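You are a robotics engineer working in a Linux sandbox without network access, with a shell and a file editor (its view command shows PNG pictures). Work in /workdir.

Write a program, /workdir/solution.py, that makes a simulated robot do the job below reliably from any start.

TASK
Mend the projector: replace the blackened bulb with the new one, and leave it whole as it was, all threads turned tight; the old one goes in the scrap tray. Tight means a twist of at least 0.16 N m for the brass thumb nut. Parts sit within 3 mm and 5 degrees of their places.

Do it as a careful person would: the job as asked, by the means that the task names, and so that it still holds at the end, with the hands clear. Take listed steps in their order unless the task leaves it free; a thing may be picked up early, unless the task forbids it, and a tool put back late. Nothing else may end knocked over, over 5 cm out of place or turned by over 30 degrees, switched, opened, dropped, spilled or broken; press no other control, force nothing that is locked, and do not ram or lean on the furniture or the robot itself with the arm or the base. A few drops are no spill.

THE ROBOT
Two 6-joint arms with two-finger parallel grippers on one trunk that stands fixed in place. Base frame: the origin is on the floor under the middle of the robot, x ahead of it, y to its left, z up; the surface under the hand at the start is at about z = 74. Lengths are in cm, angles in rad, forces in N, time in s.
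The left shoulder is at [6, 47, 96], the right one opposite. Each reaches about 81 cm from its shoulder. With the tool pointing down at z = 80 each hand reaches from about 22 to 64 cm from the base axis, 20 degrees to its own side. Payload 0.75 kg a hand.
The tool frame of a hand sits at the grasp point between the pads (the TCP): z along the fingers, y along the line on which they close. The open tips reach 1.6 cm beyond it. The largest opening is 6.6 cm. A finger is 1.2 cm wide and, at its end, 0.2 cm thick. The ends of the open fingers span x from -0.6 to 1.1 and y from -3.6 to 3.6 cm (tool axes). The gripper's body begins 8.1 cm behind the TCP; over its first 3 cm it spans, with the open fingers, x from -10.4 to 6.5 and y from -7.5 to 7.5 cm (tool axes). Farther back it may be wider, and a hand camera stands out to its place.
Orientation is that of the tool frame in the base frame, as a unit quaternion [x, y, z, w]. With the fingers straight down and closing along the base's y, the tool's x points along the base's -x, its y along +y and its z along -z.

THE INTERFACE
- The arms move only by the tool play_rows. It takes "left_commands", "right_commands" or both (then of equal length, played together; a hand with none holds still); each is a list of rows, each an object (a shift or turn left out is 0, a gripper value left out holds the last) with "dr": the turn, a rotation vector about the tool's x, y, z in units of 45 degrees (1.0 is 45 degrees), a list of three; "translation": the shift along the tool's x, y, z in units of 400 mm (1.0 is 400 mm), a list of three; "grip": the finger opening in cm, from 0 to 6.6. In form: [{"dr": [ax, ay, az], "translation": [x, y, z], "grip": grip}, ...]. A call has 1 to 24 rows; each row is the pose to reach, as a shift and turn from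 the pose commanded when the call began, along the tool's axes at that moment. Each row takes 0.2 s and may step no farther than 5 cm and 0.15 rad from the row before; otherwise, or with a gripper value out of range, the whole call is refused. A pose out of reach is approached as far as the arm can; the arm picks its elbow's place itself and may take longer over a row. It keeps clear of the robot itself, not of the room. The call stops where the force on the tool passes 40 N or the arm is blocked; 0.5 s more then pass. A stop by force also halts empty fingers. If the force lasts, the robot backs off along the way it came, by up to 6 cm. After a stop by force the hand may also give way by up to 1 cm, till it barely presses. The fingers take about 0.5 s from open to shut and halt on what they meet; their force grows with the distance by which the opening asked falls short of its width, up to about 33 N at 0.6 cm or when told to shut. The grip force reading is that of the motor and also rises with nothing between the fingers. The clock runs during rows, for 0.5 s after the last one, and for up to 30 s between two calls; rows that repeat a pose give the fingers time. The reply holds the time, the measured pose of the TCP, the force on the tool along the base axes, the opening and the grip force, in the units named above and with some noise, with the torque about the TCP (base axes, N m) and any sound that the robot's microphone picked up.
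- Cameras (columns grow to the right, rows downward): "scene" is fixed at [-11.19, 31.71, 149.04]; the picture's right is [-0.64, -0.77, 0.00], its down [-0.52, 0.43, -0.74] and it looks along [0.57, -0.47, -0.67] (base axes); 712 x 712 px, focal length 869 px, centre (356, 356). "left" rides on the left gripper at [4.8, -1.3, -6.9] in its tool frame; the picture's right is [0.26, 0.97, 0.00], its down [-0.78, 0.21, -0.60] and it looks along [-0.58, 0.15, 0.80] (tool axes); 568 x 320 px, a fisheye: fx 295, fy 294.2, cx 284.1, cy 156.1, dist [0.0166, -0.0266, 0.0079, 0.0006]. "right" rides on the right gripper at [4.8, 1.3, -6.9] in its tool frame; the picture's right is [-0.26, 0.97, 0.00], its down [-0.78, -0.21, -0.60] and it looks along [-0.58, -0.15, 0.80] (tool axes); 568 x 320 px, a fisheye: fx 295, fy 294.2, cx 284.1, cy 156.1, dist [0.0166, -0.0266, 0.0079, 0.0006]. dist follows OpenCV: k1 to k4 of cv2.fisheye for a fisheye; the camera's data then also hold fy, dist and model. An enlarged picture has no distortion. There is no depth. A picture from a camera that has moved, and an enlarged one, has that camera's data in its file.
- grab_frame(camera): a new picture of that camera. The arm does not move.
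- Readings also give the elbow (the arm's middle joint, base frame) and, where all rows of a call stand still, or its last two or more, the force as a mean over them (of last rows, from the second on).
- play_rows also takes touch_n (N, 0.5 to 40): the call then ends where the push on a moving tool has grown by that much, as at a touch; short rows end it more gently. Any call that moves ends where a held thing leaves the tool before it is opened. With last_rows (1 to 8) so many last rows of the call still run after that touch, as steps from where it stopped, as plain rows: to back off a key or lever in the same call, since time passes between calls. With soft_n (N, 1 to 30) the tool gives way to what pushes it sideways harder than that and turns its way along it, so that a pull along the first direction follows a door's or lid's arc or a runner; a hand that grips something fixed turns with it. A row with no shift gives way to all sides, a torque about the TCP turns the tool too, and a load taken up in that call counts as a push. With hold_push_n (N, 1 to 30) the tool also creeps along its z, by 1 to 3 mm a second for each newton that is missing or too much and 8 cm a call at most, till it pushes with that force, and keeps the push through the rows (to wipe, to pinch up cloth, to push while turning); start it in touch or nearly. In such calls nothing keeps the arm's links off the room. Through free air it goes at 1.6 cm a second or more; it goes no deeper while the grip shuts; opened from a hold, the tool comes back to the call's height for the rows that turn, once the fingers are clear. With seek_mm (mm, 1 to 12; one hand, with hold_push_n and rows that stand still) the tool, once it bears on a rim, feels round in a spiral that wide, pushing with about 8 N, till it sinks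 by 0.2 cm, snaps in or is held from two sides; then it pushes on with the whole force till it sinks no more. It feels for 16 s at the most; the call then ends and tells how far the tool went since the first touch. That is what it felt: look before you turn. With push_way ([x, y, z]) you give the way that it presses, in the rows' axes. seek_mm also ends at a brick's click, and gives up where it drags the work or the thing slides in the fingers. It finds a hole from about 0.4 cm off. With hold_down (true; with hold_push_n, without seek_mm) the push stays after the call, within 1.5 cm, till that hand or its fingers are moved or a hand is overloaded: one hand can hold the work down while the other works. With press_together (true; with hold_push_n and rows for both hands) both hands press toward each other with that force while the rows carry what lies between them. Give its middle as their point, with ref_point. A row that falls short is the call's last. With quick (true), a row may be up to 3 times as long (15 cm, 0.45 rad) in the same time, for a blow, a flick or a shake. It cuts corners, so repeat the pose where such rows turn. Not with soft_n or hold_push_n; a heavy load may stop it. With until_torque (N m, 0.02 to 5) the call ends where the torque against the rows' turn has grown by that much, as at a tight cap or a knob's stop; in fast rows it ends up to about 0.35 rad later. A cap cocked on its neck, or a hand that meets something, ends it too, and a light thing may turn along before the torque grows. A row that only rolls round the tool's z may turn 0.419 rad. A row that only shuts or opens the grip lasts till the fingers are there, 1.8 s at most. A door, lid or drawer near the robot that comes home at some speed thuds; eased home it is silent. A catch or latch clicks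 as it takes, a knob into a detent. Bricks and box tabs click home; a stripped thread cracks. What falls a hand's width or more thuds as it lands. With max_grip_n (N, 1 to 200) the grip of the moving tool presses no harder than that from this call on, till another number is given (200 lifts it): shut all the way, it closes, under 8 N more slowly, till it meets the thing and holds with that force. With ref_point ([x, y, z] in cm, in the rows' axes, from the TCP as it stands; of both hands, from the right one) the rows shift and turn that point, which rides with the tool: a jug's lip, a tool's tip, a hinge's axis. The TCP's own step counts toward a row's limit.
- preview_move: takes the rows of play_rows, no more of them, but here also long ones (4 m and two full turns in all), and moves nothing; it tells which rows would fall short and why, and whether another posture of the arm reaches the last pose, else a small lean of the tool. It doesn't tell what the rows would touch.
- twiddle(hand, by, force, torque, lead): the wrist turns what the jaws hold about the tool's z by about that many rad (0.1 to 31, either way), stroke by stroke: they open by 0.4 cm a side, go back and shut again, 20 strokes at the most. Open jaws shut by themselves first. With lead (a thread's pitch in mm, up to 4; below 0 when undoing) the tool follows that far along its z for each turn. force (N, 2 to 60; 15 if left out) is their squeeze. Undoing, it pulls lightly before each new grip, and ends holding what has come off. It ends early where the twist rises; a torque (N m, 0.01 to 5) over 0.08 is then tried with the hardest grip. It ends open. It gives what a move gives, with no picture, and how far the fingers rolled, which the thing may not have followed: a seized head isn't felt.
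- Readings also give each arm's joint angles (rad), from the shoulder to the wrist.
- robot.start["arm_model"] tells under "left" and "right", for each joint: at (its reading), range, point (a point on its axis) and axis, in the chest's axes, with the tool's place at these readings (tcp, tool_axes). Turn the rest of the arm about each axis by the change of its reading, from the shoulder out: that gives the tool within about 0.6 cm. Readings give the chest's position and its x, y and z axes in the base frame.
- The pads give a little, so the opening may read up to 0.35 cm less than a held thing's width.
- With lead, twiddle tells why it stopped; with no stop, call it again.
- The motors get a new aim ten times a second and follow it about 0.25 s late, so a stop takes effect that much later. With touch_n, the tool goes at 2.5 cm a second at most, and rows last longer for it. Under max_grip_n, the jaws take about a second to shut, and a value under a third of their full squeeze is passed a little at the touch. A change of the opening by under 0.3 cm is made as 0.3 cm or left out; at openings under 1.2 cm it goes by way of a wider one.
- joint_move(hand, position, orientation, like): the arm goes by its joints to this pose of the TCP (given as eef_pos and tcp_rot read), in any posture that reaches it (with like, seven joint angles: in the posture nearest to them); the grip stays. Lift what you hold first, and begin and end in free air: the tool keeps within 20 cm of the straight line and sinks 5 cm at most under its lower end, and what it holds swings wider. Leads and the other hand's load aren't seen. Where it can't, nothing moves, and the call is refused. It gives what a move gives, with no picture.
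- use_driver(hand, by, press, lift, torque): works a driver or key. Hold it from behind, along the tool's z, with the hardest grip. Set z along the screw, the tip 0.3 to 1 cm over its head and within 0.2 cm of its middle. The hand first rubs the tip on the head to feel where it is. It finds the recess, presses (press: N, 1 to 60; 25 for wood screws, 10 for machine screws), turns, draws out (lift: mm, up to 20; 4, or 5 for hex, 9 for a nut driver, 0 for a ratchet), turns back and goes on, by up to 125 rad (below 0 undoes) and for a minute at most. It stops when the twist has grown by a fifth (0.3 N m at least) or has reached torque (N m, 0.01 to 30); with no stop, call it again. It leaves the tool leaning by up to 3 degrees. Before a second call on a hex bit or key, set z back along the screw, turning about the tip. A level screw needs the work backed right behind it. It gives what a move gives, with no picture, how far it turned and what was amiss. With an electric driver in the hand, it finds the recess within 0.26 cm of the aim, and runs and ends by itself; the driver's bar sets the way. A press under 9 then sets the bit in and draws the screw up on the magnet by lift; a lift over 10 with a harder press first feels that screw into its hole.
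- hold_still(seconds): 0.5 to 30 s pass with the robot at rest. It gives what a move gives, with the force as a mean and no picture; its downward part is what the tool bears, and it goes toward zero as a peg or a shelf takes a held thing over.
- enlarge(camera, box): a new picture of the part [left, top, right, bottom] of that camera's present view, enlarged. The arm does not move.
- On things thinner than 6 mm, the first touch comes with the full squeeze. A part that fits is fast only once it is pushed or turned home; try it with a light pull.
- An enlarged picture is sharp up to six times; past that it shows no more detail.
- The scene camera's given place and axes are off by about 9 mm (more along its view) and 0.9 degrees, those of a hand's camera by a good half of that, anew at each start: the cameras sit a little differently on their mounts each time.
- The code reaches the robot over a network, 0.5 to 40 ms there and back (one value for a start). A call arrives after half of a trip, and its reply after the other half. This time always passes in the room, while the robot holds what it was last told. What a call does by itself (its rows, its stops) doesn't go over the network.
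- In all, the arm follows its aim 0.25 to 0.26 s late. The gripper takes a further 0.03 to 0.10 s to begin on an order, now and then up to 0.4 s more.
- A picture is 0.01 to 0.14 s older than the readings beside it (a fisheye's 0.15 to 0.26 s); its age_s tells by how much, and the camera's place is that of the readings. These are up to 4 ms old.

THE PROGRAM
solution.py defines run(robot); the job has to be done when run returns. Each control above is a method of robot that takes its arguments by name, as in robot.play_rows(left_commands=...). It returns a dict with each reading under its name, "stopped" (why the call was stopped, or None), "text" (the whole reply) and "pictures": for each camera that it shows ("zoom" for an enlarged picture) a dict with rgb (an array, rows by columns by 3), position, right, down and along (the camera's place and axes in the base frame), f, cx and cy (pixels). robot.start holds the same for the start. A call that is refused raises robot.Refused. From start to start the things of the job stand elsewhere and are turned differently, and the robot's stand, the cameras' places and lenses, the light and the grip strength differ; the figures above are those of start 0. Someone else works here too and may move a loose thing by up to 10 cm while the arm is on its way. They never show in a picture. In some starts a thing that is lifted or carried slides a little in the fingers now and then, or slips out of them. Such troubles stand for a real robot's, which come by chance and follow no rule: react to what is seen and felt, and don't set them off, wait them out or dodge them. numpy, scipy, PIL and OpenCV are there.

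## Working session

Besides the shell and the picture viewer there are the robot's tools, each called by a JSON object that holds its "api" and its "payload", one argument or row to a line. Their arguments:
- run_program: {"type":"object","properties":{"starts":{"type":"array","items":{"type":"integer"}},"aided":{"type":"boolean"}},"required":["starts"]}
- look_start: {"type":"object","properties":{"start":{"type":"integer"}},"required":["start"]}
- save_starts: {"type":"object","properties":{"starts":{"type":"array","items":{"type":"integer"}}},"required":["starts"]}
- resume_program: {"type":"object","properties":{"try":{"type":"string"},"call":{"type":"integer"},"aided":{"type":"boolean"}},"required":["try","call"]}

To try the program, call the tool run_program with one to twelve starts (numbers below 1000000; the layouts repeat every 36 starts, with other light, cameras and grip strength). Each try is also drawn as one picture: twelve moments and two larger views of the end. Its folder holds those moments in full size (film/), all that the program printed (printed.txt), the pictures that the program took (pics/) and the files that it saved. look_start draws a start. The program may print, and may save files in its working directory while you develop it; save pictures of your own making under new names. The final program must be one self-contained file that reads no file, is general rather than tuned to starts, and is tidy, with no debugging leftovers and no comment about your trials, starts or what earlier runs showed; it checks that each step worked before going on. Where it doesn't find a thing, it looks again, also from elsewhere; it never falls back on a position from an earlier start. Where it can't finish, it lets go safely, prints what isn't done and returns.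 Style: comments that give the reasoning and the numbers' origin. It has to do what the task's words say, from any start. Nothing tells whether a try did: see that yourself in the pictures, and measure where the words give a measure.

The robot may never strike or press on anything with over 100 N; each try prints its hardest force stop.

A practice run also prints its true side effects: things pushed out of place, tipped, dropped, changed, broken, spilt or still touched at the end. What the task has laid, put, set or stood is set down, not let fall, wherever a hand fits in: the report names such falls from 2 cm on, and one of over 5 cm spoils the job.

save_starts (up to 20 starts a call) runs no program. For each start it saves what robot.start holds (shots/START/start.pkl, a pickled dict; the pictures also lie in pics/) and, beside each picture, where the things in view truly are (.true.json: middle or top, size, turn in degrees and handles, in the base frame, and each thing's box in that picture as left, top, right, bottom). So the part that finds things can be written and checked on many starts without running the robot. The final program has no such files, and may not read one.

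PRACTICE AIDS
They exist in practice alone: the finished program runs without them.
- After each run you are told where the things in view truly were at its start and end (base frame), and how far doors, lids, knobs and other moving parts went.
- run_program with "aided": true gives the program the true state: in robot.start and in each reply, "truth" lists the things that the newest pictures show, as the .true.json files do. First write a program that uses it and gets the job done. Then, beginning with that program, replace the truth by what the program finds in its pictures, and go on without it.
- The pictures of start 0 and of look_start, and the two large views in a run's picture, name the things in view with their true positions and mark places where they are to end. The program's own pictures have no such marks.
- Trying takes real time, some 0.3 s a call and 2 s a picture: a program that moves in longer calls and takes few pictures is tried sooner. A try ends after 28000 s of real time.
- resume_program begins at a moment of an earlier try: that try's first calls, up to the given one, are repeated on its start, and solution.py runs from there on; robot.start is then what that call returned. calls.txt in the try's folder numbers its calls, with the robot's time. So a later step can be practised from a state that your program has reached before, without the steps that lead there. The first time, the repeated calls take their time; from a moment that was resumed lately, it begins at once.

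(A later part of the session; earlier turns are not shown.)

```bash
cd /workdir; cat > dev/t.sh <<'E'
#!/bin/bash
# t.sh RUN FROM TO [EXCLUDE] : trace lines by call number
awk -v a=$2 -v b=$3 '{n=substr($1,2)+0; if (n>=a && n<=b) print}' /workdir/runs/$1/trace.txt | grep -Ev "${4:-seated}" | sed -E 's/  +/ /g; s/\[ /[/g; s/ \]/]/g; s/^\[([0-9]+) [0-9]+s\]/\1/; s/TRUE //; s/0\.([0-9])/.\1/g; s/ d \[[^]]*\] \[[^]]*\]//' | cut -c1-${W:-150}
E
chmod +x dev/t.sh; dev/t.sh 020_start40 45 176 "match|travel|search" | head -70
```

```text
48 seated nut [.02 -.01 .02] [0. 0. 89.9] y-90 t0 err [.05 -.05 .06]
51 seated nut [.03 -0. .01] [0. 0. 89.9] y-90 t0 err [.09 -.04 .05]
61 advance left [-.34 .31 91.36] short .61 F [-3.3 3.3 0.] err [.31 -.36 .67]
61 TROUBLE the fingers met something short of the nut
64 ===== 2 unscrew the nut
67 seated nut [.03 -.01 .02] [0. 0. 89.9] y-90 t0 err [.03 -.08 .07]
70 seated nut [.03 -.01 .02] [0. 0. 89.9] y-90 t0 err [.06 -.05 .08]
74 advance left [-.37 .3 91.39] short .01 F [-5.1 6.8 .1] err [-.03 .06 0.]
75 seated nut [.03 -0. -.01] [0. 0. 89.9] y-90 t0 err [.1 -.03 .05]
76 pinch nut 2.51 pad in thing [-.03 -.02 .6]
78 spun left 2.845 lag .007 twist -.008 F [-5.5 8.2 -4.5] w 2.48 pad [-.07 .04 .48] [0. 0. 90.] y-112 t0 err [
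82 seated nut [.01 -.02 .08] [0. 0. 90.] y-112 t0 err [.05 -.08 .03]
85 pinch nut 2.48 pad in thing [.01 -.01 .83]
87 spun left 2.841 lag .010 twist -.064 F [-6.3 8.4 -4.6] w 2.48 pad [-.13 -.03 1.04] [-.1 0. 9.1] y-144 t0 err
91 seated nut [-0. -.03 .15] [-.1 0. 9.1] y-144 t0 err [.02 -.09 0.]
93 pinch nut 2.54 pad in thing [.03 -.01 .99]
95 spun left 2.841 lag .015 twist -.062 F [.5 -1.1 1.] w 2.51 pad [.04 -.07 1.42] [-.1 0. 9.2] y-173 t0 err
99 seated nut [-0. -.03 .23] [-.1 0. 9.2] y-173 t0 err [.05 -.11 .02]
102 pinch nut 2.51 pad in thing [-.02 .03 .55]
104 spun left 2.847 lag .009 twist -.094 F [-4.5 6.8 -4.8] w 2.51 pad [-.06 .09 .57] [-.1 0. 9.3] y157 t0 err 
108 seated nut [-0. -.04 .31] [-.1 0. 9.3] y157 t0 err [.04 -.13 -.01]
114 pinch nut 2.51 pad in thing [-.13 .14 .59]
116 spun left 2.845 lag .011 twist -.075 F [7.9 -8.6 5.7] w 2.51 pad [-.08 .3 1.23] [-.1 -.1 9.4] y125 t0 err 
120 seated nut [-0. -.03 .41] [-.1 -.1 9.4] y125 t0 err [.04 -.01 -.03]
126 pinch nut 2.54 pad in thing [.13 -.06 .51]
128 spun left 2.852 lag .004 twist -.055 F [-2.4 2.5 -.3] w 2.48 pad [-.06 -.12 .34] [-.2 -.1 9.5] y98 t0 err [
132 seated nut [-.03 -.02 .51] [-.2 -.1 9.5] y98 t0 err [0. -0. -.01]
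138 pinch nut 2.54 pad in thing [-.18 .16 .72]
139 spun left -.956 lag .012 twist -.121 F [-.2 -1.5 .2] w 2.54 pad [-.09 -.23 .85] [-.2 0. 9.5] y-153 t0 err
142 pull False [92.12, 92.15, 92.12] [-.5 -.1 9.5] y-153 t0 err [.3 -0. .02]
143 spun left .949 lag .007 twist -.085 F [4.3 -4.9 2.2] w 2.48 pad [-.06 .13 1.1] [-.5 0. 9.8] y-43 t5 err 
146 pull False [92.4, 92.89, 92.4] [-.6 .1 9.8] y-43 t5 err [.4 -.2 -.26]
147 STOP play_rows stopped in row 10 (left hand): the held thing left the tool; the commanded pose is now the measured one
147 TROUBLE stopped in row 10 (left hand): the held thing left the tool
150 ===== 2 unscrew the nut
154 seated nut [-0. -.04 .55] [-.7 -.1 9.5] y-83 t0 err [.06 -.08 -0.]
157 seated nut [.02 -.05 .57] [-.7 -.1 9.5] y-83 t0 err [.08 -.04 -0.]
164 advance left [-1.04 .2 91.67] short .06 F [.3 -1.6 2.4] err [.12 .08 .06]
165 seated nut [.03 -.04 .56] [-.7 -.1 9.5] y-83 t0 err [.12 -.02 .02]
167 pinch nut 2.51 pad in thing [-.19 .09 .15]
168 spun left -.948 lag .004 twist -.061 F [-7.8 1.5 .4] w 2.46 pad [-.07 -.21 .26] [-.7 -.1 9.7] y30 t4 err [
171 pull False [91.57, 92.06, 91.36] [-.7 -.1 9.5] y30 t0 err [.12 -.02 .02]
172 STOP play_rows stopped in row 13 (left hand): the held thing left the tool; the commanded pose is now the measured one
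172 TROUBLE stopped in row 13 (left hand): the held thing left the tool
```

```bash
cd /workdir; sed -i 's/s\/0\\.(\[0-9\])\/.\\1\/g/s\/([^0-9])0\\.([0-9])\/\\1.\\2\/g/' dev/t.sh; n=$(grep "===== 12" runs/020_start41/trace.txt | head -1 | tr -d '[' | cut -d' ' -f1); dev/t.sh 020_start41 $n 900 "match|travel|search" | head -50
```

```text
578 ===== 12 put the nut on the stud
578 plan nut 4.2 .8s ('left', 'lean 1', array([-0. , -0. , .5]))
593 advance left [-6.74 36.11 76.97] short .03 F [-3. .9 2.2] err [-.21 -.09 .02]
594 pinch nut 2.56 pad in thing [-.11 .13 .49]
596 load nut OK 32 32 .58 w 2.56 [-6.3 35.7 78.3] y101 t1 err [-.16 -.05 -.13]
600 load nut OK 34 34 .90 w 2.56 [-.7 .1 91.4] y-101 t0 err [.06 -.02 -.14]
600 height nut 1.40 [-.7 .1 91.4] y-
602 load nut OK 33 34 .89 w 2.56 [-.7 .1 91.4] y-101 t0 err [.09 -.04 -.18]
602 height nut 1.24 [-.7 .1 91.4] y-
613 advance left [-.5 -.35 91.3] short .62 F [2.2 -3.5 10.2] err [-.05 .07 .62]
614 load nut NO 15 22 .17 w 2.48 [-.5 -.5 90.6] y-111 t32 err [-.17 .51 -.5]
614 height nut .13 [-.5 -.5 90.6] y-
615 spun left -1.847 lag -.003 twist -.039 F [6.4 -6.7 6.8] w 2.48 pad [-.06 -.08 .61] [-1.2 -.4 90.6] y157 t35 err
617 pull True [91.93, 91.93, 92.91] [-1.2 -.4 91.6] y157 t34 err [.59 .33 -.07]
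620 load nut NO 17 35 .22 w 2.45 [-.2 -.4 92.6] y-111 t33 err [-.19 .49 -.53]
634 advance left [-.56 -.34 91.29] short .61 F [2.9 -3.8 10.5] err [.06 -.07 .61]
635 load nut NO 15 22 .21 w 2.45 [-.4 -.6 90.6] y-111 t33 err [-.18 .47 -.53]
635 height nut .11 [-.4 -.6 90.6] y-
636 spun left -1.843 lag -.005 twist -.005 F [1.9 -3.7 4.8] w 2.45 pad [-.01 -.17 .62] [-1.3 -.5 90.6] y157 t35 err
638 pull True [91.94, 91.94, 92.94] [-1.1 -.5 91.6] y157 t35 err [.44 .45 -.06]
641 load nut NO 17 32 .27 w 2.45 [-.2 -.5 92.6] y-111 t33 err [-.24 .52 -.52]
653 advance left [-.71 -.23 91.28] short .64 F [.6 -2.1 7.1] err [.06 -.01 .64]
654 load nut NO 15 22 .21 w 2.45 [-.6 -.5 90.6] y-112 t33 err [-.15 .54 -.52]
654 height nut .13 [-.6 -.5 90.6] y-
655 spun left -1.845 lag -.004 twist -.015 F [-2.7 2.5 -1.5] w 2.45 pad [.1 .13 .66] [-1.1 -.2 90.7] y157 t35 err
657 pull True [91.96, 91.96, 92.7] [-1.2 -.2 91.4] y157 t35 err [.51 .12 -.14]
660 load nut NO 16 31 .15 w 2.45 [-.5 -.4 92.4] y-112 t33 err [-.17 .54 -.57]
671 advance left [-.43 -.45 91.31] short .60 F [.6 -1.6 9.] err [-.02 .02 .6]
672 load nut NO 15 24 .02 w 2.45 [-.4 -.6 90.6] y-112 t33 err [-.16 .46 -.52]
672 height nut .10 [-.4 -.6 90.6] y-
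673 spun left -1.850 lag -.002 twist -.023 F [-.6 0. 2.5] w 2.45 pad [-.02 .01 .59] [-1.3 -.3 90.6] y157 t34 err
675 pull True [91.93, 91.93, 92.7] [-1.2 -.3 91.4] y157 t34 err [.53 .26 -.08]
678 load nut NO 15 43 .13 w 2.45 [-.2 -.7 92.3] y-112 t33 err [-.17 .52 -.51]
692 advance left [-.7 -.47 91.31] short .59 F [-.1 -.2 6.4] err [.14 .02 .59]
693 load nut NO 15 21 .12 w 2.45 [-.5 -.7 90.6] y-112 t33 err [-.17 .53 -.53]
693 height nut .09 [-.5 -.7 90.6] y-
694 spun left -1.843 lag -.008 twist -.071 F [4. -4.6 4.6] w 2.45 pad [-.08 -.05 .61] [-1.3 -.4 90.6] y157 t34 err
696 pull True [91.95, 91.95, 92.97] [-1.2 -.5 91.7] y157 t35 err [.52 .44 -.13]
699 load nut NO 18 44 .05 w 2.45 [-.5 -.8 92.9] y-112 t33 err [-.18 .51 -.52]
712 advance left [-.42 -.22 91.3] short .64 F [4.1 -4.1 11.2] err [.13 -.33 .64]
713 load nut NO 16 22 .09 w 2.45 [-.2 -.8 90.7] y-111 t32 err [-.18 .51 -.59]
713 height nut .14 [-.2 -.8 90.7] y-
714 spun left -1.848 lag -.004 twist -.040 F [3.3 -4.8 1.2] w 2.45 pad [-.1 -.17 .77] [-1.3 -.5 90.8] y157 t34 err
716 pull True [92.09, 92.09, 92.98] [-1.1 -.5 91.7] y157 t35 err [.45 .43 -.27]
719 load nut NO 17 38 -.08 w 2.45 [-.1 -.5 92.8] y-111 t33 err [-.23 .54 -.54]
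735 advance left [-.82 -.07 91.29] short .64 F [-1.1 1.3 8.7] err [.15 -.15 .62]
736 load nut NO 15 22 .13 w 2.45 [-.6 -.4 90.6] y-111 t32 err [-.17 .44 -.52]
736 height nut .12 [-.6 -.4 90.6] y-
737 spun left -1.836 lag -.007 twist -.005 F [-.4 1. -.6] w 2.45 pad [-.12 .05 .65] [-1.3 -.3 90.6] y157 t35 err
739 pull True [91.96, 91.96, 92.62] [-1.4 -.2 91.3] y157 t35 err [.73 .16 -.11]
```

```bash
cd /workdir; n=$(grep "===== 11" runs/020_start43/trace.txt | head -1 | tr -d '[' | cut -d' ' -f1); dev/t.sh 020_start43 $n 900 "search" | head -34; echo; grep -h "  height" runs/020_*/trace.txt | sed -E 's/^\[[0-9]+ [0-9]+s\] +height //; s/TRUE \[ *[-0-9.]+ +[-0-9.]+ +([0-9.]+)\].*/\1/' | sort | awk '{k=$1" "$NF; v[k]=v[k]" "$(NF-1)} END{for(k in v) print k":"v[k]}' | sort
```

```text
482 ===== 11 put the cover back
482 plan cover 1.9 .0s ('left', 'lean 1', array([0. , 2.8, -3.]))
484 travel left [-.19 2.34 94.28] q [.83 .64 1. .03 1.49 -.76] err [-.16 .18 .13] .1s
486 match projector OK 90 132 .88 [-.1 9.7 82.6] y-91 t0 err [.25 .14 -.12]
488 travel left [3.17 33.45 88.69] q [.22 .28 1.8 0. 1.06 1.78] err [.03 -.14 -.28] .1s
489 match cover OK 170 170 .99 [3.6 33.2 79.9] y90 t0 err [-.39 -.08 -.12]
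491 match cover OK 171 171 .98 [3.6 33.2 79.9] y90 t0 err [-.39 -.06 -.12]
501 advance left [3.21 33.54 83.19] short -.09 F [-.3 .4 1.7] err [-.17 .03 -.08]
502 pinch cover 5.75 pad in thing [.18 2.76 -3.09]
504 load cover OK 157 160 .98 w 5.75 [3.4 33.2 82.4] y90 t0 err [-.42 -.09 -.1]
506 travel left [-.3 2.38 99.27] q [.83 .63 .85 .02 1.64 -.79] err [-.15 .13 .05] 1.0s
507 load cover OK 156 160 .97 w 5.75 [-.4 3. 96.] y-93 t1 err [.02 .02 .05]
529 advance left [-.3 2.37 89.36] short -.02 F [1.9 -.6 .5] err [.03 -.11 -.02]
538 advance left [-.3 2.37 86.96] short 1.29 F [-3.5 4. 7.4] err [.3 -.24 1.29]
539 load cover OK 153 160 .91 w 5.75 [.1 2.5 85.] y-93 t1 err [-.01 .09 -.01]
539 height cover .82 [.1 2.5 85.] y-
548 advance left [-.29 2.37 86.96] short 1.22 F [2.4 -3.1 6.6] err [.1 -.14 1.21]
549 load cover OK 155 159 .92 w 5.75 [-.1 2.6 84.9] y-93 t0 err [-.04 .11 .01]
549 height cover .70 [-.1 2.6 84.9] y-
563 advance left [-.33 2.56 86.96] short 1.07 F [.9 -2.9 8.8] err [.06 -.17 1.07]
564 load cover OK 151 154 .92 w 5.75 [-.2 2.8 84.8] y-92 t0 err [-.02 .04 -.04]
564 height cover .58 [-.2 2.8 84.8] y-
578 advance left [-.26 2.22 86.96] short 1.17 F [-.2 1.2 9.] err [.09 -.04 1.17]
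579 load cover OK 154 157 .88 w 5.75 [-.1 2.6 84.9] y-93 t0 err [-.03 .06 -.03]
579 height cover .65 [-.1 2.6 84.9] y-
587 advance left [-.48 2.37 86.96] short 1.68 F [3.4 -4.1 10.9] err [.13 -.24 1.68]
588 load cover OK 154 154 .99 w 5.75 [-.3 2.3 85.4] y-94 t5 err [.01 .09 -.01]
588 height cover 1.43 [-.3 2.3 85.4] y-
601 advance left [-.11 2.35 86.9] short 1.09 F [-1.6 .3 6.7] err [-.12 -.12 1.09]
602 load cover OK 148 150 .94 w 5.75 [-.2 2.7 84.8] y-92 t0 err [0. .08 -.01]
602 height cover .58 [-.2 2.7 84.8] y-
614 advance left [-.36 2.68 86.9] short 1.26 F [4.5 -5.9 8.2] err [.08 -.27 1.26]
615 load cover OK 153 156 .95 w 5.75 [-.2 2.8 84.9] y-93 t1 err [.01 .11 .06]
615 height cover .76 [-.2 2.8 84.9] y-

cover 84.3: -0.03 0.10 0.12 0.13 0.14 0.16 0.18
cover 84.6: 0.29
cover 84.8: 0.58 0.58
cover 84.9: 0.65 0.70 0.73 0.73 0.76 0.76 0.77 0.78 0.82
cover 85.1: 1.03
cover 85.2: 1.11
cover 85.4: 1.42 1.43
cover 85.5: 1.46 1.47
cover y-: ] ]
heat 84.3: -0.06 -0.09 -0.12 -0.14 -0.15 -0.17 -0.18 -0.19
heat 84.4: -0.00 0.01
heat 84.8: 0.50
heat 84.9: 0.52
new 84.2: 0.20 0.25 0.25 0.25 0.30 0.32 0.37 0.38 0.38 0.43
new 85.2: 1.25 1.42
new 85.4: 1.41 1.55
new 85.5: 1.47 1.54 1.59 1.68 1.68 1.73
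nut 90.5: -0.04 0.27 0.35 0.38 0.41 0.42 0.42 0.43
nut 90.6: 0.09 0.10 0.11 0.12 0.13 0.13
nut 90.7: 0.14
nut 91.4: 1.24 1.40
nut 91.8: 1.67 1.70
```

```bash
cd /workdir && wc -l src/*.py && cat src/a_geo.py src/b_arm.py
```

```text
   349 src/a_geo.py
   419 src/b_arm.py
   143 src/c_things.py
   336 src/d_room.py
   262 src/e_job.py
   363 src/f_job.py
    10 src/mk.py
   117 src/z_dev.py
  1999 total
"""Changes the bulb of a slide projector.

Steps: unscrew the thumb nut; set nut, cover and heat glass aside; pull the blackened bulb while
the other hand holds the projector down, and lay it in the tray; stand the new bulb in the socket
and press it till it clicks; put glass and cover back; turn the nut tight.

The joints' readings are off by degrees, so each arm is first calibrated against the cover's
louvres, and each thing is located by the hand's own camera just before the hand acts on it.
All poses are 4 x 4 matrices in cm. The world frame has its origin on the floor under the
projector's stud, y toward the lens and z up, as the projector stood at the beginning.
The things' dimensions were measured in calibrated pictures of them.
"""

import itertools
from collections import namedtuple

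import cv2
import numpy as np
from scipy.optimize import least_squares
from scipy.spatial.distance import cdist
from scipy.spatial.transform import Rotation

DEG = np.pi / 180
EX, EY, EZ = np.eye(3)


class Trouble(Exception):
    """A step did not work."""


# ------------------------------------------------------------------ geometry

def pose(rot=None, pos=(0, 0, 0)):
    T = np.eye(4)
    if rot is not None:
        T[:3, :3] = rot
    T[:3, 3] = pos
    return T


def shift(x=0.0, y=0.0, z=0.0):
    return pose(None, (x, y, z))


def turn(vec):
    return cv2.Rodrigues(np.asarray(vec, float))[0]


def yawed(angle, pos=(0, 0, 0)):
    return pose(turn(EZ * angle), pos)


def inv(T):
    return pose(T[:3, :3].T, -T[:3, :3].T @ T[:3, 3])


def rotvec(R):
    return Rotation.from_matrix(R).as_rotvec()


def unit(v):
    v = np.asarray(v, float)
    return v / (np.linalg.norm(v, axis=-1, keepdims=True) + 1e-12)


def apply(T, points):
    return np.asarray(points, float) @ T[:3, :3].T + T[:3, 3]


def nearest_rotation(M):
    u, _, vt = np.linalg.svd(M)
    return u @ vt


def nudge(T, x):
    """T turned by x[:3] about its own origin and shifted by x[3:], in the outer axes."""
    return pose(turn(x[:3]) @ T[:3, :3], T[:3, 3] + x[3:])


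def between(A, B):
    """The nudge that takes A to B."""
    return np.r_[rotvec(B[:3, :3] @ A[:3, :3].T), B[:3, 3] - A[:3, 3]]


def angle_between(u, v):
    return np.arccos(np.clip(unit(u) @ unit(v), -1, 1))


def angle_about(axis, u, v):
    """The turn about an axis that takes u toward v."""
    return np.arctan2(np.linalg.det([axis, u, v]), u @ v - (u @ axis) * (v @ axis))


def heading(v):
    return np.arctan2(v[1], v[0])


def tool_down(yaw=0.0, lean=0.0):
    """Fingers down; the camera looks toward the compass angle yaw. A positive lean swings
    the wrist that way too, so that the camera, which then is on top, looks more steeply down."""
    return turn(EZ * yaw) @ np.diag([-1.0, 1.0, -1.0]) @ turn(EY * lean)


def tipped(toward, angle):
    """The turn that tips an upright thing's top toward a compass angle."""
    return turn(np.array([-np.sin(toward), np.cos(toward), 0]) * angle)


def box(x0, x1, y0, y1, z0, z1):
    return shift((x0 + x1) / 2, (y0 + y1) / 2, (z0 + z1) / 2), ((x1 - x0) / 2, (y1 - y0) / 2, (z1 - z0) / 2), False


def cylinder(radius, z0, z1, y=0.0):
    return shift(0, y, (z0 + z1) / 2), (radius, radius, (z1 - z0) / 2), True


def placed(T, parts):
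    return [(T @ at, half, is_round) for at, half, is_round in parts]


def fill(part, step):
    """Points on the faces of a box or cylinder, about step cm apart."""
    at, half, is_round = part
    grid = np.stack(np.meshgrid(*(np.linspace(-1, 1, int(2 * h / step) + 2) for h in half)), -1).reshape(-1, 3)
    grid = grid[np.abs(grid).max(1) > 0.99]
    if is_round:
        grid[:, :2] = unit(grid[:, :2]) * np.abs(grid[:, :2]).max(1, keepdims=True)
    return apply(at, grid * half)


class Solids:
    """Boxes and cylinders, for distances and lines of sight."""

    def __init__(self, parts):
        inverses = np.array([inv(at) for at, _, _ in parts])
        self.rot, self.pos = inverses[:, :3, :3].reshape(-1, 3).T, inverses[:, :3, 3].ravel()
        self.half = np.array([half for _, half, _ in parts], float)
        self.round = np.array([is_round for _, _, is_round in parts])

    def distance(self, points):
        """From each point to the nearest solid; negative inside."""
        x, y, z = np.abs(points @ self.rot + self.pos).reshape(len(points), -1, 3).transpose(2, 0, 1)
        x, y = np.where(self.round, np.hypot(x, y), x) - self.half[:, 0], np.where(self.round, -1e3, y - self.half[:, 1])
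        z = z - self.half[:, 2]
        outside = np.sqrt(np.maximum(x, 0) ** 2 + np.maximum(y, 0) ** 2 + np.maximum(z, 0) ** 2)
        return (outside + np.minimum(np.maximum(np.maximum(x, y), z), 0)).min(1)

    def hide(self, points, eye):
        """Which points have a solid between them and the eye."""
        if len(points) == 0:
            return np.zeros(0, bool)
        steps = np.minimum(np.geomspace(0.4, 18, 26), np.linalg.norm(eye - points, axis=1, keepdims=True))
        rays = points[:, None] + unit(eye - points)[:, None] * steps[..., None]
        return (self.distance(rays.reshape(-1, 3)).reshape(len(points), -1) < -0.08).any(1)


# ------------------------------------------------------------------ pictures

class View:
    """One picture with its lens model; T is the camera's pose (x right, y down, z along)."""

    def __init__(self, pic):
        self.f = np.array([pic["f"], pic.get("fy", pic["f"])], float)
        self.c = np.array([pic["cx"], pic["cy"]], float) - 0.5
        self.k = np.array(pic["dist"], float) if pic.get("model") == "fisheye" else None
        axes = np.column_stack([pic["right"], pic["down"], pic["along"]])
        self.T = pose(nearest_rotation(axes), pic["position"])
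        self.mask = np.zeros(pic["rgb"].shape[:2], bool)
        # Colours are compared as ratios, the same in shadow as in light; 12 keeps the grain of black down.
        self.rgb = cv2.GaussianBlur(np.asarray(pic["rgb"], np.float32) + 12, (0, 0), 0.8)

    def _bend(self, t):
        t2 = np.minimum(t * t, 2.0)
        return 1 + t2 * (self.k[0] + t2 * (self.k[1] + t2 * (self.k[2] + t2 * self.k[3])))

    def project(self, points, T=None):
        T = self.T if T is None else T
        Q = (np.asarray(points, float) - T[:3, 3]) @ T[:3, :3]
        if self.k is None:
            return Q[..., :2] / np.maximum(Q[..., 2:], 1e-2) * self.f + self.c
        r = np.sqrt(Q[..., :1] ** 2 + Q[..., 1:2] ** 2) + 1e-9
        t = np.arctan2(r, Q[..., 2:])
        return Q[..., :2] * (t * self._bend(t) / r) * self.f + self.c

    def shows(self, uv):
        h, w = self.mask.shape
        u, v = uv[..., 0], uv[..., 1]
        inside = (u > 3) & (u < w - 4) & (v > 3) & (v < h - 4)
        return inside & ~self.mask[np.clip(v + 0.5, 0, h - 1).astype(int), np.clip(u + 0.5, 0, w - 1).astype(int)]

    def colour(self, uv, how=cv2.INTER_LINEAR):
        """Red, green and blue at a table of pixels."""
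        uv = np.clip(uv, -1e4, 1e4).astype(np.float32)
        return cv2.remap(self.rgb, uv[..., 0], uv[..., 1], how, borderMode=cv2.BORDER_REPLICATE)


# An edge model is a table of samples: point, tangent, a way across the edge, and a tint. The tint
# weighs the three colours so that their sum rises along that way; ANY stands for any change at all.
LIGHT = np.array([1, 1, 1]) / 3
WARM = np.array([0.7, 0, -0.7])
YELLOW = np.array([0, 0.8, -0.8])
GREEN = np.array([-0.6, 1, -0.4])
RED = np.array([0.8, -1, 0.2])
ANY = np.zeros(3)


def samples(points, tangents, ways, tint):
    return np.hstack(np.broadcast_arrays(points, tangents, ways, tint)).astype(float)


def line(a, b, step, way, tint, trim=0.15):
    a, b = np.array(a, float), np.array(b, float)
    length = np.linalg.norm(b - a) - 2 * trim
    n = max(1, int(length / step))
    t = trim + (np.arange(n) + 0.5) / n * length
    return samples(a + t[:, None] * unit(b - a), unit(b - a), way, tint)


def circle(radius, z, tint, step=0.3, axial=0.0):
    """A circle about the z axis; the tint rises outward, and along z by axial."""
    a = np.linspace(0, 2 * np.pi, max(12, int(2 * np.pi * radius / step)), endpoint=False)
    out = np.stack([np.cos(a), np.sin(a), 0 * a], 1)
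    return samples(out * radius + EZ * z, out[:, [1, 0, 2]] * [-1, 1, 0], out + EZ * axial, tint)


def facing(edges, eye):
    """Which samples on a cylinder about the z axis lie on its side toward the eye."""
    return ((eye - edges[:, :3])[:, :2] * edges[:, :2]).sum(1) > 0


def flanks(radius, z0, z1, eye, tint, step=0.3):
    """The two straight outlines of a cylinder about the z axis; the tint rises outward."""
    if np.hypot(*eye[:2]) < 1.1 * radius:
        return np.zeros((0, 12))
    angles = heading(eye) + np.array([-1, 1]) * np.arccos(radius / np.hypot(*eye[:2]))
    outs = np.stack([np.cos(angles), np.sin(angles), np.zeros(2)], 1)
    return np.vstack([line(out * radius + EZ * z0, out * radius + EZ * z1, step, out, tint, 0.08) for out in outs])


def rim(radius, z, side, eye, tint, step=0.3):
    """The part of a cylinder's upper (side 1) or lower (-1) rim that is its outline."""
    edges = circle(radius, z, tint, step, side)
    return edges[facing(edges, eye) != (side * (eye[2] - z) > 0)]


def cylinder_outline(radius, z0, z1, eye, tint, step=0.3):
    return np.vstack([rim(radius, z1, 1, eye, tint, step), rim(radius, z0, -1, eye, tint, step),
                      flanks(radius, z0, z1, eye, tint, step)])


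def box_outline(x0, x1, y0, y1, z0, z1, eye, tint, step, bevel=0.0, trim=0.3):
    """The outline of a box seen from above: the top's edge, which may be rounded, at its far
    sides and the foot's at its near sides. The tint rises outward."""
    corners = np.array([(x0, y0, 0), (x1, y0, 0), (x1, y1, 0), (x0, y1, 0)], float)
    parts = []
    for a, b, out in zip(corners, np.roll(corners, -1, 0), (-EY, EX, EY, -EX)):
        if (eye - a) @ out > 0:
            parts.append(line(a + EZ * z0, b + EZ * z0, step, out - EZ, tint, trim))
            continue
        centre = EZ * z1 - bevel * (out + EZ)
        sight = eye - a - centre
        normal = unit(out * sight[2] - EZ * (sight @ out))
        parts.append(line(a + centre + bevel * normal, b + centre + bevel * normal, step, normal, tint, trim))
    return np.vstack(parts)


def moved(T, edges):
    R = T[:3, :3].T
    return np.hstack([apply(T, edges[:, :3]), edges[:, 3:6] @ R, edges[:, 6:9] @ R, edges[:, 9:]])


def contrast(view, edges, eye, moves, gap):
    """For each of the shifts, how well the edges show in the picture, from -1 to 1. The colours
    are compared gap cm to either side, so a match holds within about that distance."""
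    if len(edges) == 0:
        return np.zeros(len(moves))
    across = unit(np.cross(edges[:, 3:6], eye[:3, 3] - edges[:, :3]))
    across *= np.sign((across * edges[:, 6:9]).sum(1, keepdims=True)) * gap
    # Seen at a slant, a level gap looks narrower.
    across *= np.clip(np.abs((unit(across) * unit(edges[:, 6:9])).sum(1, keepdims=True)), 0.6, 1)
    high, low = (view.project(edges[:, :3] + s * across + moves[:, None], eye) for s in (1, -1))
    change = np.log(view.colour(high) / view.colour(low))
    rise = np.where(edges[:, 9:].any(1), (change * edges[:, 9:]).sum(2), 0.6 * np.abs(change).mean(2) - 0.03)
    return (np.tanh(rise / 0.15) * (view.shows(high) & view.shows(low))).mean(1)


def find_edges(view, edges, eye, reach):
    """Looks across each sample, up to reach pixels either way, for the picture's edge.
    Gives the edge points, the search directions, which were found and which were in view."""
    P = edges[:, :3]
    u = view.project(P, eye)
    t = unit(view.project(P + 0.02 * edges[:, 3:6], eye) - u)
    n = np.stack([-t[:, 1], t[:, 0]], 1)
    n *= np.where(((view.project(P + 0.02 * edges[:, 6:9], eye) - u) * n).sum(1, keepdims=True) < 0, -1, 1)
    k = np.arange(-reach - 1, reach + 1.01, 0.5)
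    across = u[:, None] + k[None, :, None] * n[:, None]
    values = sum(view.colour(across + s * t[:, None], cv2.INTER_CUBIC) for s in (-1.2, 0, 1.2)) / 3
    slope, k = (values[:, 2:] - values[:, :-2]) / values.mean(1, keepdims=True), k[1:-1]
    tint = edges[:, None, 9:]
    # An edge of another tint counts half: light and background can hide the right one.
    S = np.maximum((slope * tint).sum(2), np.where(tint.any(2), 0.5, 1) * np.sqrt((slope ** 2).mean(2)))
    peak = (S[:, 1:-1] >= S[:, 2:]) & (S[:, 1:-1] > S[:, :-2])
    score = np.where(peak, np.minimum(S[:, 1:-1], 0.25) * np.exp(-0.6 * (k[1:-1] / reach) ** 2), 0)
    i, j = np.arange(len(P)), score.argmax(1) + 1
    a, b, c = S[i, j - 1], S[i, j], S[i, j + 1]
    offset = k[j] + 0.25 * (a - c) / np.minimum(a - 2 * b + c, -1e-9)
    shown = view.shows(u)
    # The cameras' grain gives slopes of up to about 0.02 a pixel.
    return u + offset[:, None] * n, n, shown & (score.max(1) > 0) & (b > 0.025), shown


class Fit:
    """A fitted pose T, the count of samples that lie on an edge and that were in view, and
    what the pictures alone say about a nudge of T: a mean and its covariance."""

    def __init__(self, T, good=0, shown=0, mean=np.zeros(6), cov=np.eye(6) * 1e3):
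        self.T, self.good, self.shown, self.mean, self.cov = T, good, shown, mean, cov
        self.share = good / max(shown, 1)


def fit_pose(sights, start, sigma, reaches, tolerance=0.9):
    """Fits one pose to the edges in pictures. sights(T) lists (view, edges, eye_of): the samples
    to use near T, and a function that gives the camera's pose in their frame. The prior is start
    with the spread sigma of a nudge; each round looks as far for edges as the next of the reaches."""
    prior = np.diag(np.asarray(sigma, float) ** -2)
    T = start
    for reach in reaches:
        found, shown = [], 0
        for view, edges, eye_of in sights(T):
            if len(edges):
                m, n, ok, seen = find_edges(view, edges, eye_of(T), reach)
                found.append((view, edges[ok, :3], m[ok], n[ok], eye_of))
                shown += int(seen.sum())
        if sum(len(f[1]) for f in found) < 8:
            return Fit(start, 0, shown)

        def misses(X):
            return np.concatenate([((v.project(P, eye_of(X)) - m) * n).sum(1) for v, P, m, n, eye_of in found])

        for step in range(5):
            r = misses(T)
            J = np.stack([misses(nudge(T, e * 1e-4)) - r for e in np.eye(6)], 1) / 1e-4
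            spread = max(0.5 * tolerance, reach * 0.45 * 0.75 ** step)
            w = 1 / (1 + (r / spread) ** 2) ** 2 / max(spread, tolerance) ** 2
            H, g = (J * w[:, None]).T @ J, (J * w[:, None]).T @ r
            x = -np.linalg.solve(H + prior, g + prior @ between(start, T))
            T = nudge(T, x)
    cov = np.linalg.inv(H + np.diag([4.0] * 3 + [0.01] * 3))
    return Fit(T, int((np.abs(misses(T)) < tolerance).sum()), shown, -cov @ (g + H @ x), cov)
< truncated lines 360-507 >
            J = self.jacobian(q) * w[:, None]
            step = np.linalg.solve(J.T @ J + np.eye(6) * (0.01 + 0.3 * size), J.T @ e)
            q += step * min(1, 0.5 / (np.abs(step).max() + 1e-12))
            q[2] = max(q[2], 0.3)
        return None

    def reach(self, T, q):
        """The readings near q for T. At the end of its reach, the tool tips about its pads toward the shoulder."""
        point = apply(T, PAD)
        for lean in np.arange(0, 6, 0.5) * DEG:
            found = self.solve(pose(tipped(heading(self.shoulder - point), lean), point) @ shift(*-point) @ T, q)
            if found is not None and self.slack(found) > -0.07:
                return found
        raise Trouble(f"the {self.side} arm cannot reach {np.round(T[:3, 3], 1)}")

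    def posture(self, T):
        """The readings for T in closed form, with the elbow up and each joint clear of its limits, or None."""
        T = inv(self.base) @ T
        shoulder, elbow, wrist = self.points[1], self.points[2], self.points[4]
        upper, fore, reach = elbow - shoulder, wrist - elbow, apply(T, WRIST) - shoulder
        a, b, c = np.linalg.norm([upper, fore, reach], axis=1)
        if not 20 < c < a + b:
            return None
        bend = np.arccos((c * c - a * a - b * b) / (2 * a * b))
        rise = np.arcsin(reach[2] / c) + np.arctan2(b * np.sin(bend), a + b * np.cos(bend))
        ahead = unit((wrist - shoulder) * [1, 1, 0])
        q = self.q0 + [angle_about(self.axes[0], ahead, reach), np.arctan2(upper[2], upper @ ahead) - rise,
                       bend - angle_between(upper, fore), 0, 0, 0]
        _, _, points = self.chain(q)
        q[4] = angle_between(points[4] - points[2], T[:3, 2])
        for joint, column in ((3, 2), (5, 0)):
            now, axes, _ = self.chain(q)
            q[joint] += angle_about(axes[joint], now[:3, column], T[:3, column])
        q = (q - self.errors(q) + np.pi) % (2 * np.pi) - np.pi
        return q if self.slack(q) > 0 else None

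    def slack(self, q):
        """How far the joints are from their limits."""
        return min((q - self.limits[:, 0]).min(), (self.limits[:, 1] - q).min())

    def balls(self, q, width):
        """Centres and radii of balls that cover the arm and the hand, and the tool's pose."""
        T, _, points = self.chain(q + self.errors(q))
        T, points = self.base @ T, apply(self.base, points)
        hand = apply(T, np.vstack([finger_pair(width), BODY, self.mount[:3, 3] + (0.5, 0, -0.8), WRIST * 0.85]))
        links = np.vstack([np.linspace(points[1], points[2], 7), np.linspace(points[2], points[4], 9)])
        radii = np.r_[np.zeros(2 * len(FINGER)), np.full(len(BODY), BODY_BALL), 2.2, 3.8, np.full(len(links), 4.2)]
        return np.vstack([hand, links]), radii, T

    # Calibration.

    def measure_mount(self):
        """Places the camera in the tool frame from the fingers' outlines at two openings."""
        pictures = []
        for opening in (3.5, OPEN):
            self.grip(opening)
            pictures.append((View(self.link.call("grab_frame", camera=self.side)["pictures"][self.side]), finger_edges(self.width)))
        # A coarse search comes first: 1 cm on the mount is 30 pixels at the fingertips.
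        grid = np.arange(-1.2, 1.21, 0.08)
        moves = np.array(list(itertools.product(grid, grid, np.arange(-1.2, 1.21, 0.3)))) @ self.mount[:3, :3].T
        score = sum(contrast(view, edges[::2], self.mount, -moves, 0.09) for view, edges in pictures)
        sigma = np.array([0.6 * DEG] * 3 + [0.8] * 3)
        fit = fit_pose(lambda _: [(view, edges, lambda X: X) for view, edges in pictures],
                       shift(*moves[score.argmax()]) @ self.mount, sigma, (6, 4, 2.5, 2), 0.7)
        if fit.share < 0.55:
            return False
        information = np.linalg.inv(fit.cov + np.diag([0.15 * DEG] * 3 + [0.01] * 3) ** 2)
        self.mount, self.mount_measured = fit.T, True
        self.mount_prior = (fit.T, np.linalg.inv(information + np.diag(sigma ** -2)))
        return True

    def learn(self, camera):
        """Refits the arm's faults and its place in the world to the camera poses fitted so far."""
        if not self.sightings:
            self.base_prior = self.base = shift(*(camera.T - self.T @ self.mount)[:2, 3]) @ self.base
        base = self.base_prior
        # Backlash, which the model leaves out, moves the camera by about 0.2 degrees and 0.8 mm.
        cov = camera.cov + np.diag([0.2 * DEG] * 3 + [0.08] * 3) ** 2
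        self.sightings.append((self.q.copy(), camera, np.linalg.cholesky(np.linalg.inv(cov)).T))
        mount0, mount_cov = self.mount_prior
        mount_root = np.linalg.cholesky(np.linalg.inv(mount_cov)).T
        spread = np.r_[np.array([1.5, 2, 2, 4, 3, 4]) * DEG, 0.02, 0.02, 0.01, np.array([0.4, 0.4, 4]) * DEG, 3, 3, 0.7]

        def unpack(x):
            return x[:9], pose(turn(x[9:12]), x[12:15]) @ base, nudge(mount0, x[15:])

        def misses(x):
            faults, frame, mount = unpack(x)
            r = [root @ (between(fit.T, frame @ self.chain(q + self.errors(q, faults))[0] @ mount) - fit.mean)
                 for q, fit, root in self.sightings]
            return np.concatenate(r + [x[:15] / spread, mount_root @ x[15:]])

        D = self.base @ inv(base)
        x = np.r_[self.faults, rotvec(D[:3, :3]), D[:3, 3], between(mount0, self.mount)]
        scale = np.r_[spread, [0.01] * 3, [0.3] * 3]
        for loss in ("linear", "soft_l1"):
            x = least_squares(misses, x, loss=loss, f_scale=2.0, x_scale=scale, max_nfev=5).x
        self.faults, self.base, self.mount = unpack(x)

    # Pictures.

    def look(self):
        """A picture with the camera's true pose, the fingers masked."""
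        view = View(self.link.call("grab_frame", camera=self.side)["pictures"][self.side])
        view.T, view.mask = self.T @ self.mount, self.finger_mask()
        return view

    def finger_mask(self):
        mask = np.zeros(self.lens.mask.shape, np.uint8)
        for s in (-1, 1):
            uv = self.lens.project((FINGER[FINGER[:, 2] > -6.5] + (0, self.width / 2, 0)) * (1, s, 1), self.mount)
            # A fisheye bends straight edges, so the finger is drawn slice by slice.
            for first in range(0, len(uv) - 6, 6):
                cv2.fillConvexPoly(mask, cv2.convexHull(np.clip(uv[first:first + 12], -3000, 3000).astype(np.int32)), 1)
        return cv2.dilate(mask, np.ones((7, 7), np.uint8)) > 0

    # Motion.

    def play(self, aims):
        """Sends joint aims as rows, adding rows where a step would pass the limits of 5 cm and
        0.15 rad (0.419 for a plain roll)."""
        steps, last = [], self.aim
        for aim in aims:
            d = between(self.chain(last)[0], self.chain(aim)[0])
            most = 0.4 if np.abs(aim - last)[:5].max() < 1e-9 else 0.14
            n = int(max(np.linalg.norm(d[:3]) / most, abs(aim[5] - last[5]) / most, np.linalg.norm(d[3:]) / 4.6)) + 1
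            steps += [last + (aim - last) * (i + 1) / n for i in range(n)]
            last = aim
        # The joints take half a second to come to rest, and a picture is a quarter of a second old.
        steps += [last] * 2
        for batch in np.array_split(np.array(steps), (len(steps) + 23) // 24):
            origin = inv(self.chain(self.aim)[0])
            rows = [{"translation": (D[:3, 3] / 40).tolist(), "dr": (rotvec(D[:3, :3]) / (np.pi / 4)).tolist()}
                    for D in (origin @ self.chain(aim)[0] for aim in batch)]
            self.send(rows)
            self.aim = batch[-1].copy()

    def send(self, rows, **options):
        stopped = self.link.call("play_rows", **{self.side + "_commands": rows}, **options)["stopped"]
        if stopped:
            # After a stop the robot takes its measured pose as the new aim.
            self.aim = self.q.copy()
            raise Trouble(stopped.split(";")[0])

    def follow(self, postures, free=True):
        """Drives the readings through the postures, each aim leading by the joint's friction band.
        In free air, the lead that is left at the end tells where the band really lies."""
        middle, half = self.band.mean(0), 0.5 * (self.band[1] - self.band[0])
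        # A joint left at the edge of its band creeps on, so those that are to rest are eased off.
        lead = np.clip(self.aim - self.q, middle - 0.5 * half, middle + 0.5 * half)
        way, last, aims = np.zeros(6), self.q.copy(), []
        for q in postures:
            moves = np.abs(q - last) > 0.0006
            way, last = np.where(moves, np.sign(q - last), way), np.where(moves, q, last)
            lead = np.where(way == 0, lead, middle + way * half)
            aims.append(q + lead)
        self.play(aims)
        if free:
            for j in np.flatnonzero(way):
                lag, edge, s = self.aim[j] - self.q[j], int(way[j] > 0), way[j]
                self.band[1 - edge, j] = lag - s * np.clip(s * (lag - self.band[1 - edge, j]), 0.8 * PLAY[j], 3 * PLAY[j])
                self.band[edge, j] = lag
            # A band far off its usual place means that the aim is not where it is thought to be.
            off = self.band.mean(0) - DROOP
            off -= np.clip(off, -0.012, 0.012)
            self.band, self.aim = self.band - off, self.aim - off

    def rows(self, corners):
        """Postures along straight pieces in joint space, easing in and out, at most 3 cm and
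        0.13 rad apart. Gives them and the way gone at each, in cm."""
        dense = np.vstack([np.linspace(a, b, 8, endpoint=False) for a, b in zip(corners, corners[1:])] + [corners[-1]])
        poses = [self.chain(q)[0] for q in dense]
        steps = np.array([between(A, B) for A, B in zip(poses, poses[1:])])
        sizes = np.maximum.reduce([np.linalg.norm(steps[:, 3:], axis=1), np.linalg.norm(steps[:, :3], axis=1) * 3 / 0.13,
                                   np.abs(np.diff(dense, axis=0)).max(1) * 3 / 0.16])
        marks = np.r_[0, np.cumsum(sizes + 1e-6)]
        count = np.arange(int(marks[-1] / 3) + 6)
        speeds = np.minimum(np.minimum(count + 1, 0.6 * (len(count) - count)), 3.5)
        gone = np.cumsum(speeds) / speeds.sum() * marks[-1]
        return np.column_stack([np.interp(gone, marks, column) for column in dense.T]), gone

    def move(self, T, speed=5.0, free=True):
        """Goes along a straight line to T, easing in and out, at about speed cm/s."""
        q, T0 = self.q, self.T
        d = between(T0, T)
        n = int(max(np.linalg.norm(d[3:]) / (0.2 * speed), np.linalg.norm(d[:3]) / 0.06)) + 1
        n += 2 * (n > 1)
        postures = []
        for t in np.arange(1, n + 1) / n:
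            q = self.reach(nudge(T0, d * (0.4 * t + 0.6 * t * t * (3 - 2 * t))), q)
            postures.append(q)
        self.follow(postures, free)

    def settle(self, T, point=PAD, across=0.05, tries=5):
        """Brings a point of the tool to its place at T in small steps. The big joints stick and
        slip by about 3 mrad, so the wrist takes up what is left, at the cost of a slight tilt."""
        scale = np.array([0.7 * DEG] * 3 + [across, across, 0.15])
        for _ in range(tries):
            e = np.r_[between(self.T, T)[:3], apply(T, point) - apply(self.T, point)] / scale
            if max(np.linalg.norm(e[:3]), np.hypot(*e[3:5]), abs(e[5])) < 1:
                return
            J, options = self.jacobian(self.q, point) / scale[:, None], []
            for moving in itertools.product((0, 1), repeat=3):
                A = J * (moving + (1, 1, 1))
                step = np.linalg.solve(A.T @ A + np.eye(6) / 0.03 ** 2, A.T @ e)
                options.append((np.sum((J @ step - e) ** 2) + 0.2 * sum(moving), step))
            step = min(options, key=lambda option: option[0])[1]
            self.follow([self.q + 0.5 * step, self.q + step])

    def advance(self, T, step=0.3):
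        """Goes straight to T in short steps, and stops at a touch. Gives how far it stayed short."""
        start = self.T
        d = between(start, T)
        length, way = np.linalg.norm(d[3:]), unit(d[3:])
        # Friction shifts the force reading by several newtons, but stays the same on the way down.
        unloaded = max(self.force[2], 1.5)
        for t in np.r_[np.linspace(0, 1, int(length / step) + 2)[1:], 1]:
            self.move(nudge(start, d * t), 5 * step, False)
            short = (T[:3, 3] - self.T[:3, 3]) @ way
            if self.force[2] > unloaded + 4.5 or short > (1 - t) * length + 0.9 or short < 0.12:
                break
        return short

    def push(self, force, point=PAD):
        """Makes a point of the tool push upward with about that force (N; below 0 downward). Each joint's
        aim leads by its share of the load, so that the soft arm does not push sideways as well."""
        lead = self.jacobian(self.q, point)[5] * force / STIFFNESS
        half = 0.5 * (self.band[1] - self.band[0])
        aim = self.q + self.band.mean(0) + lead + np.clip(lead, -half, half)
        self.play([self.aim + (aim - self.aim) * t for t in (0.33, 0.67, 1)])

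    def roll(self, reading):
        """Turns only the last joint, to the given reading, easing in and out so that the soft wrist does not swing."""
        start = self.aim[5]
        t = np.linspace(0, 1, int(abs(reading - start) / 0.27) + 3)[1:]
        self.play([np.r_[self.aim[:5], angle] for angle in start + (reading - start) * t * t * (3 - 2 * t)])

    def spin(self, reading, point):
        """Turns the last joint to the given reading while the wrist keeps a point of the tool,
        which lies off that joint's axis, in its place."""
        q, place, postures = self.q.copy(), apply(self.T, point), []
        for angle in np.linspace(q[5], reading, int(abs(reading - q[5]) / 0.135) + 2)[1:]:
            q = np.r_[q[:5], angle]
            q[3:5] += np.linalg.solve(self.jacobian(q, point)[3:5, 3:5], (place - apply(self.true(q), point))[:2])
            postures.append(q)
        self.follow(postures, False)

    def grip(self, width, force=None):
        """Sets the opening, or shuts with at most force N. Gives the opening reached."""
        options = {} if force is None else {"max_grip_n": float(force)}
        self.send([{"grip": float(width)}] * 2, **options)
        return self.width


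class Link:
    """Passes calls to the robot, keeps the arms' readings fresh and collects what is heard."""

    def __init__(self, robot):
        self.robot, self.reading, self.arms, self.heard = robot, robot.start, [], ""

    def call(self, name, **arguments):
        try:
            reply = getattr(self.robot, name)(**arguments)
        except self.robot.Refused as refusal:
            raise Trouble(f"{name} was refused: {refusal}")
        self.heard += "".join(text for text in reply["text"].splitlines() if text.startswith("heard"))
        if "left_joint angles" in reply:
            self.reading = reply
            for arm in self.arms:
                arm.read()
        return reply
```

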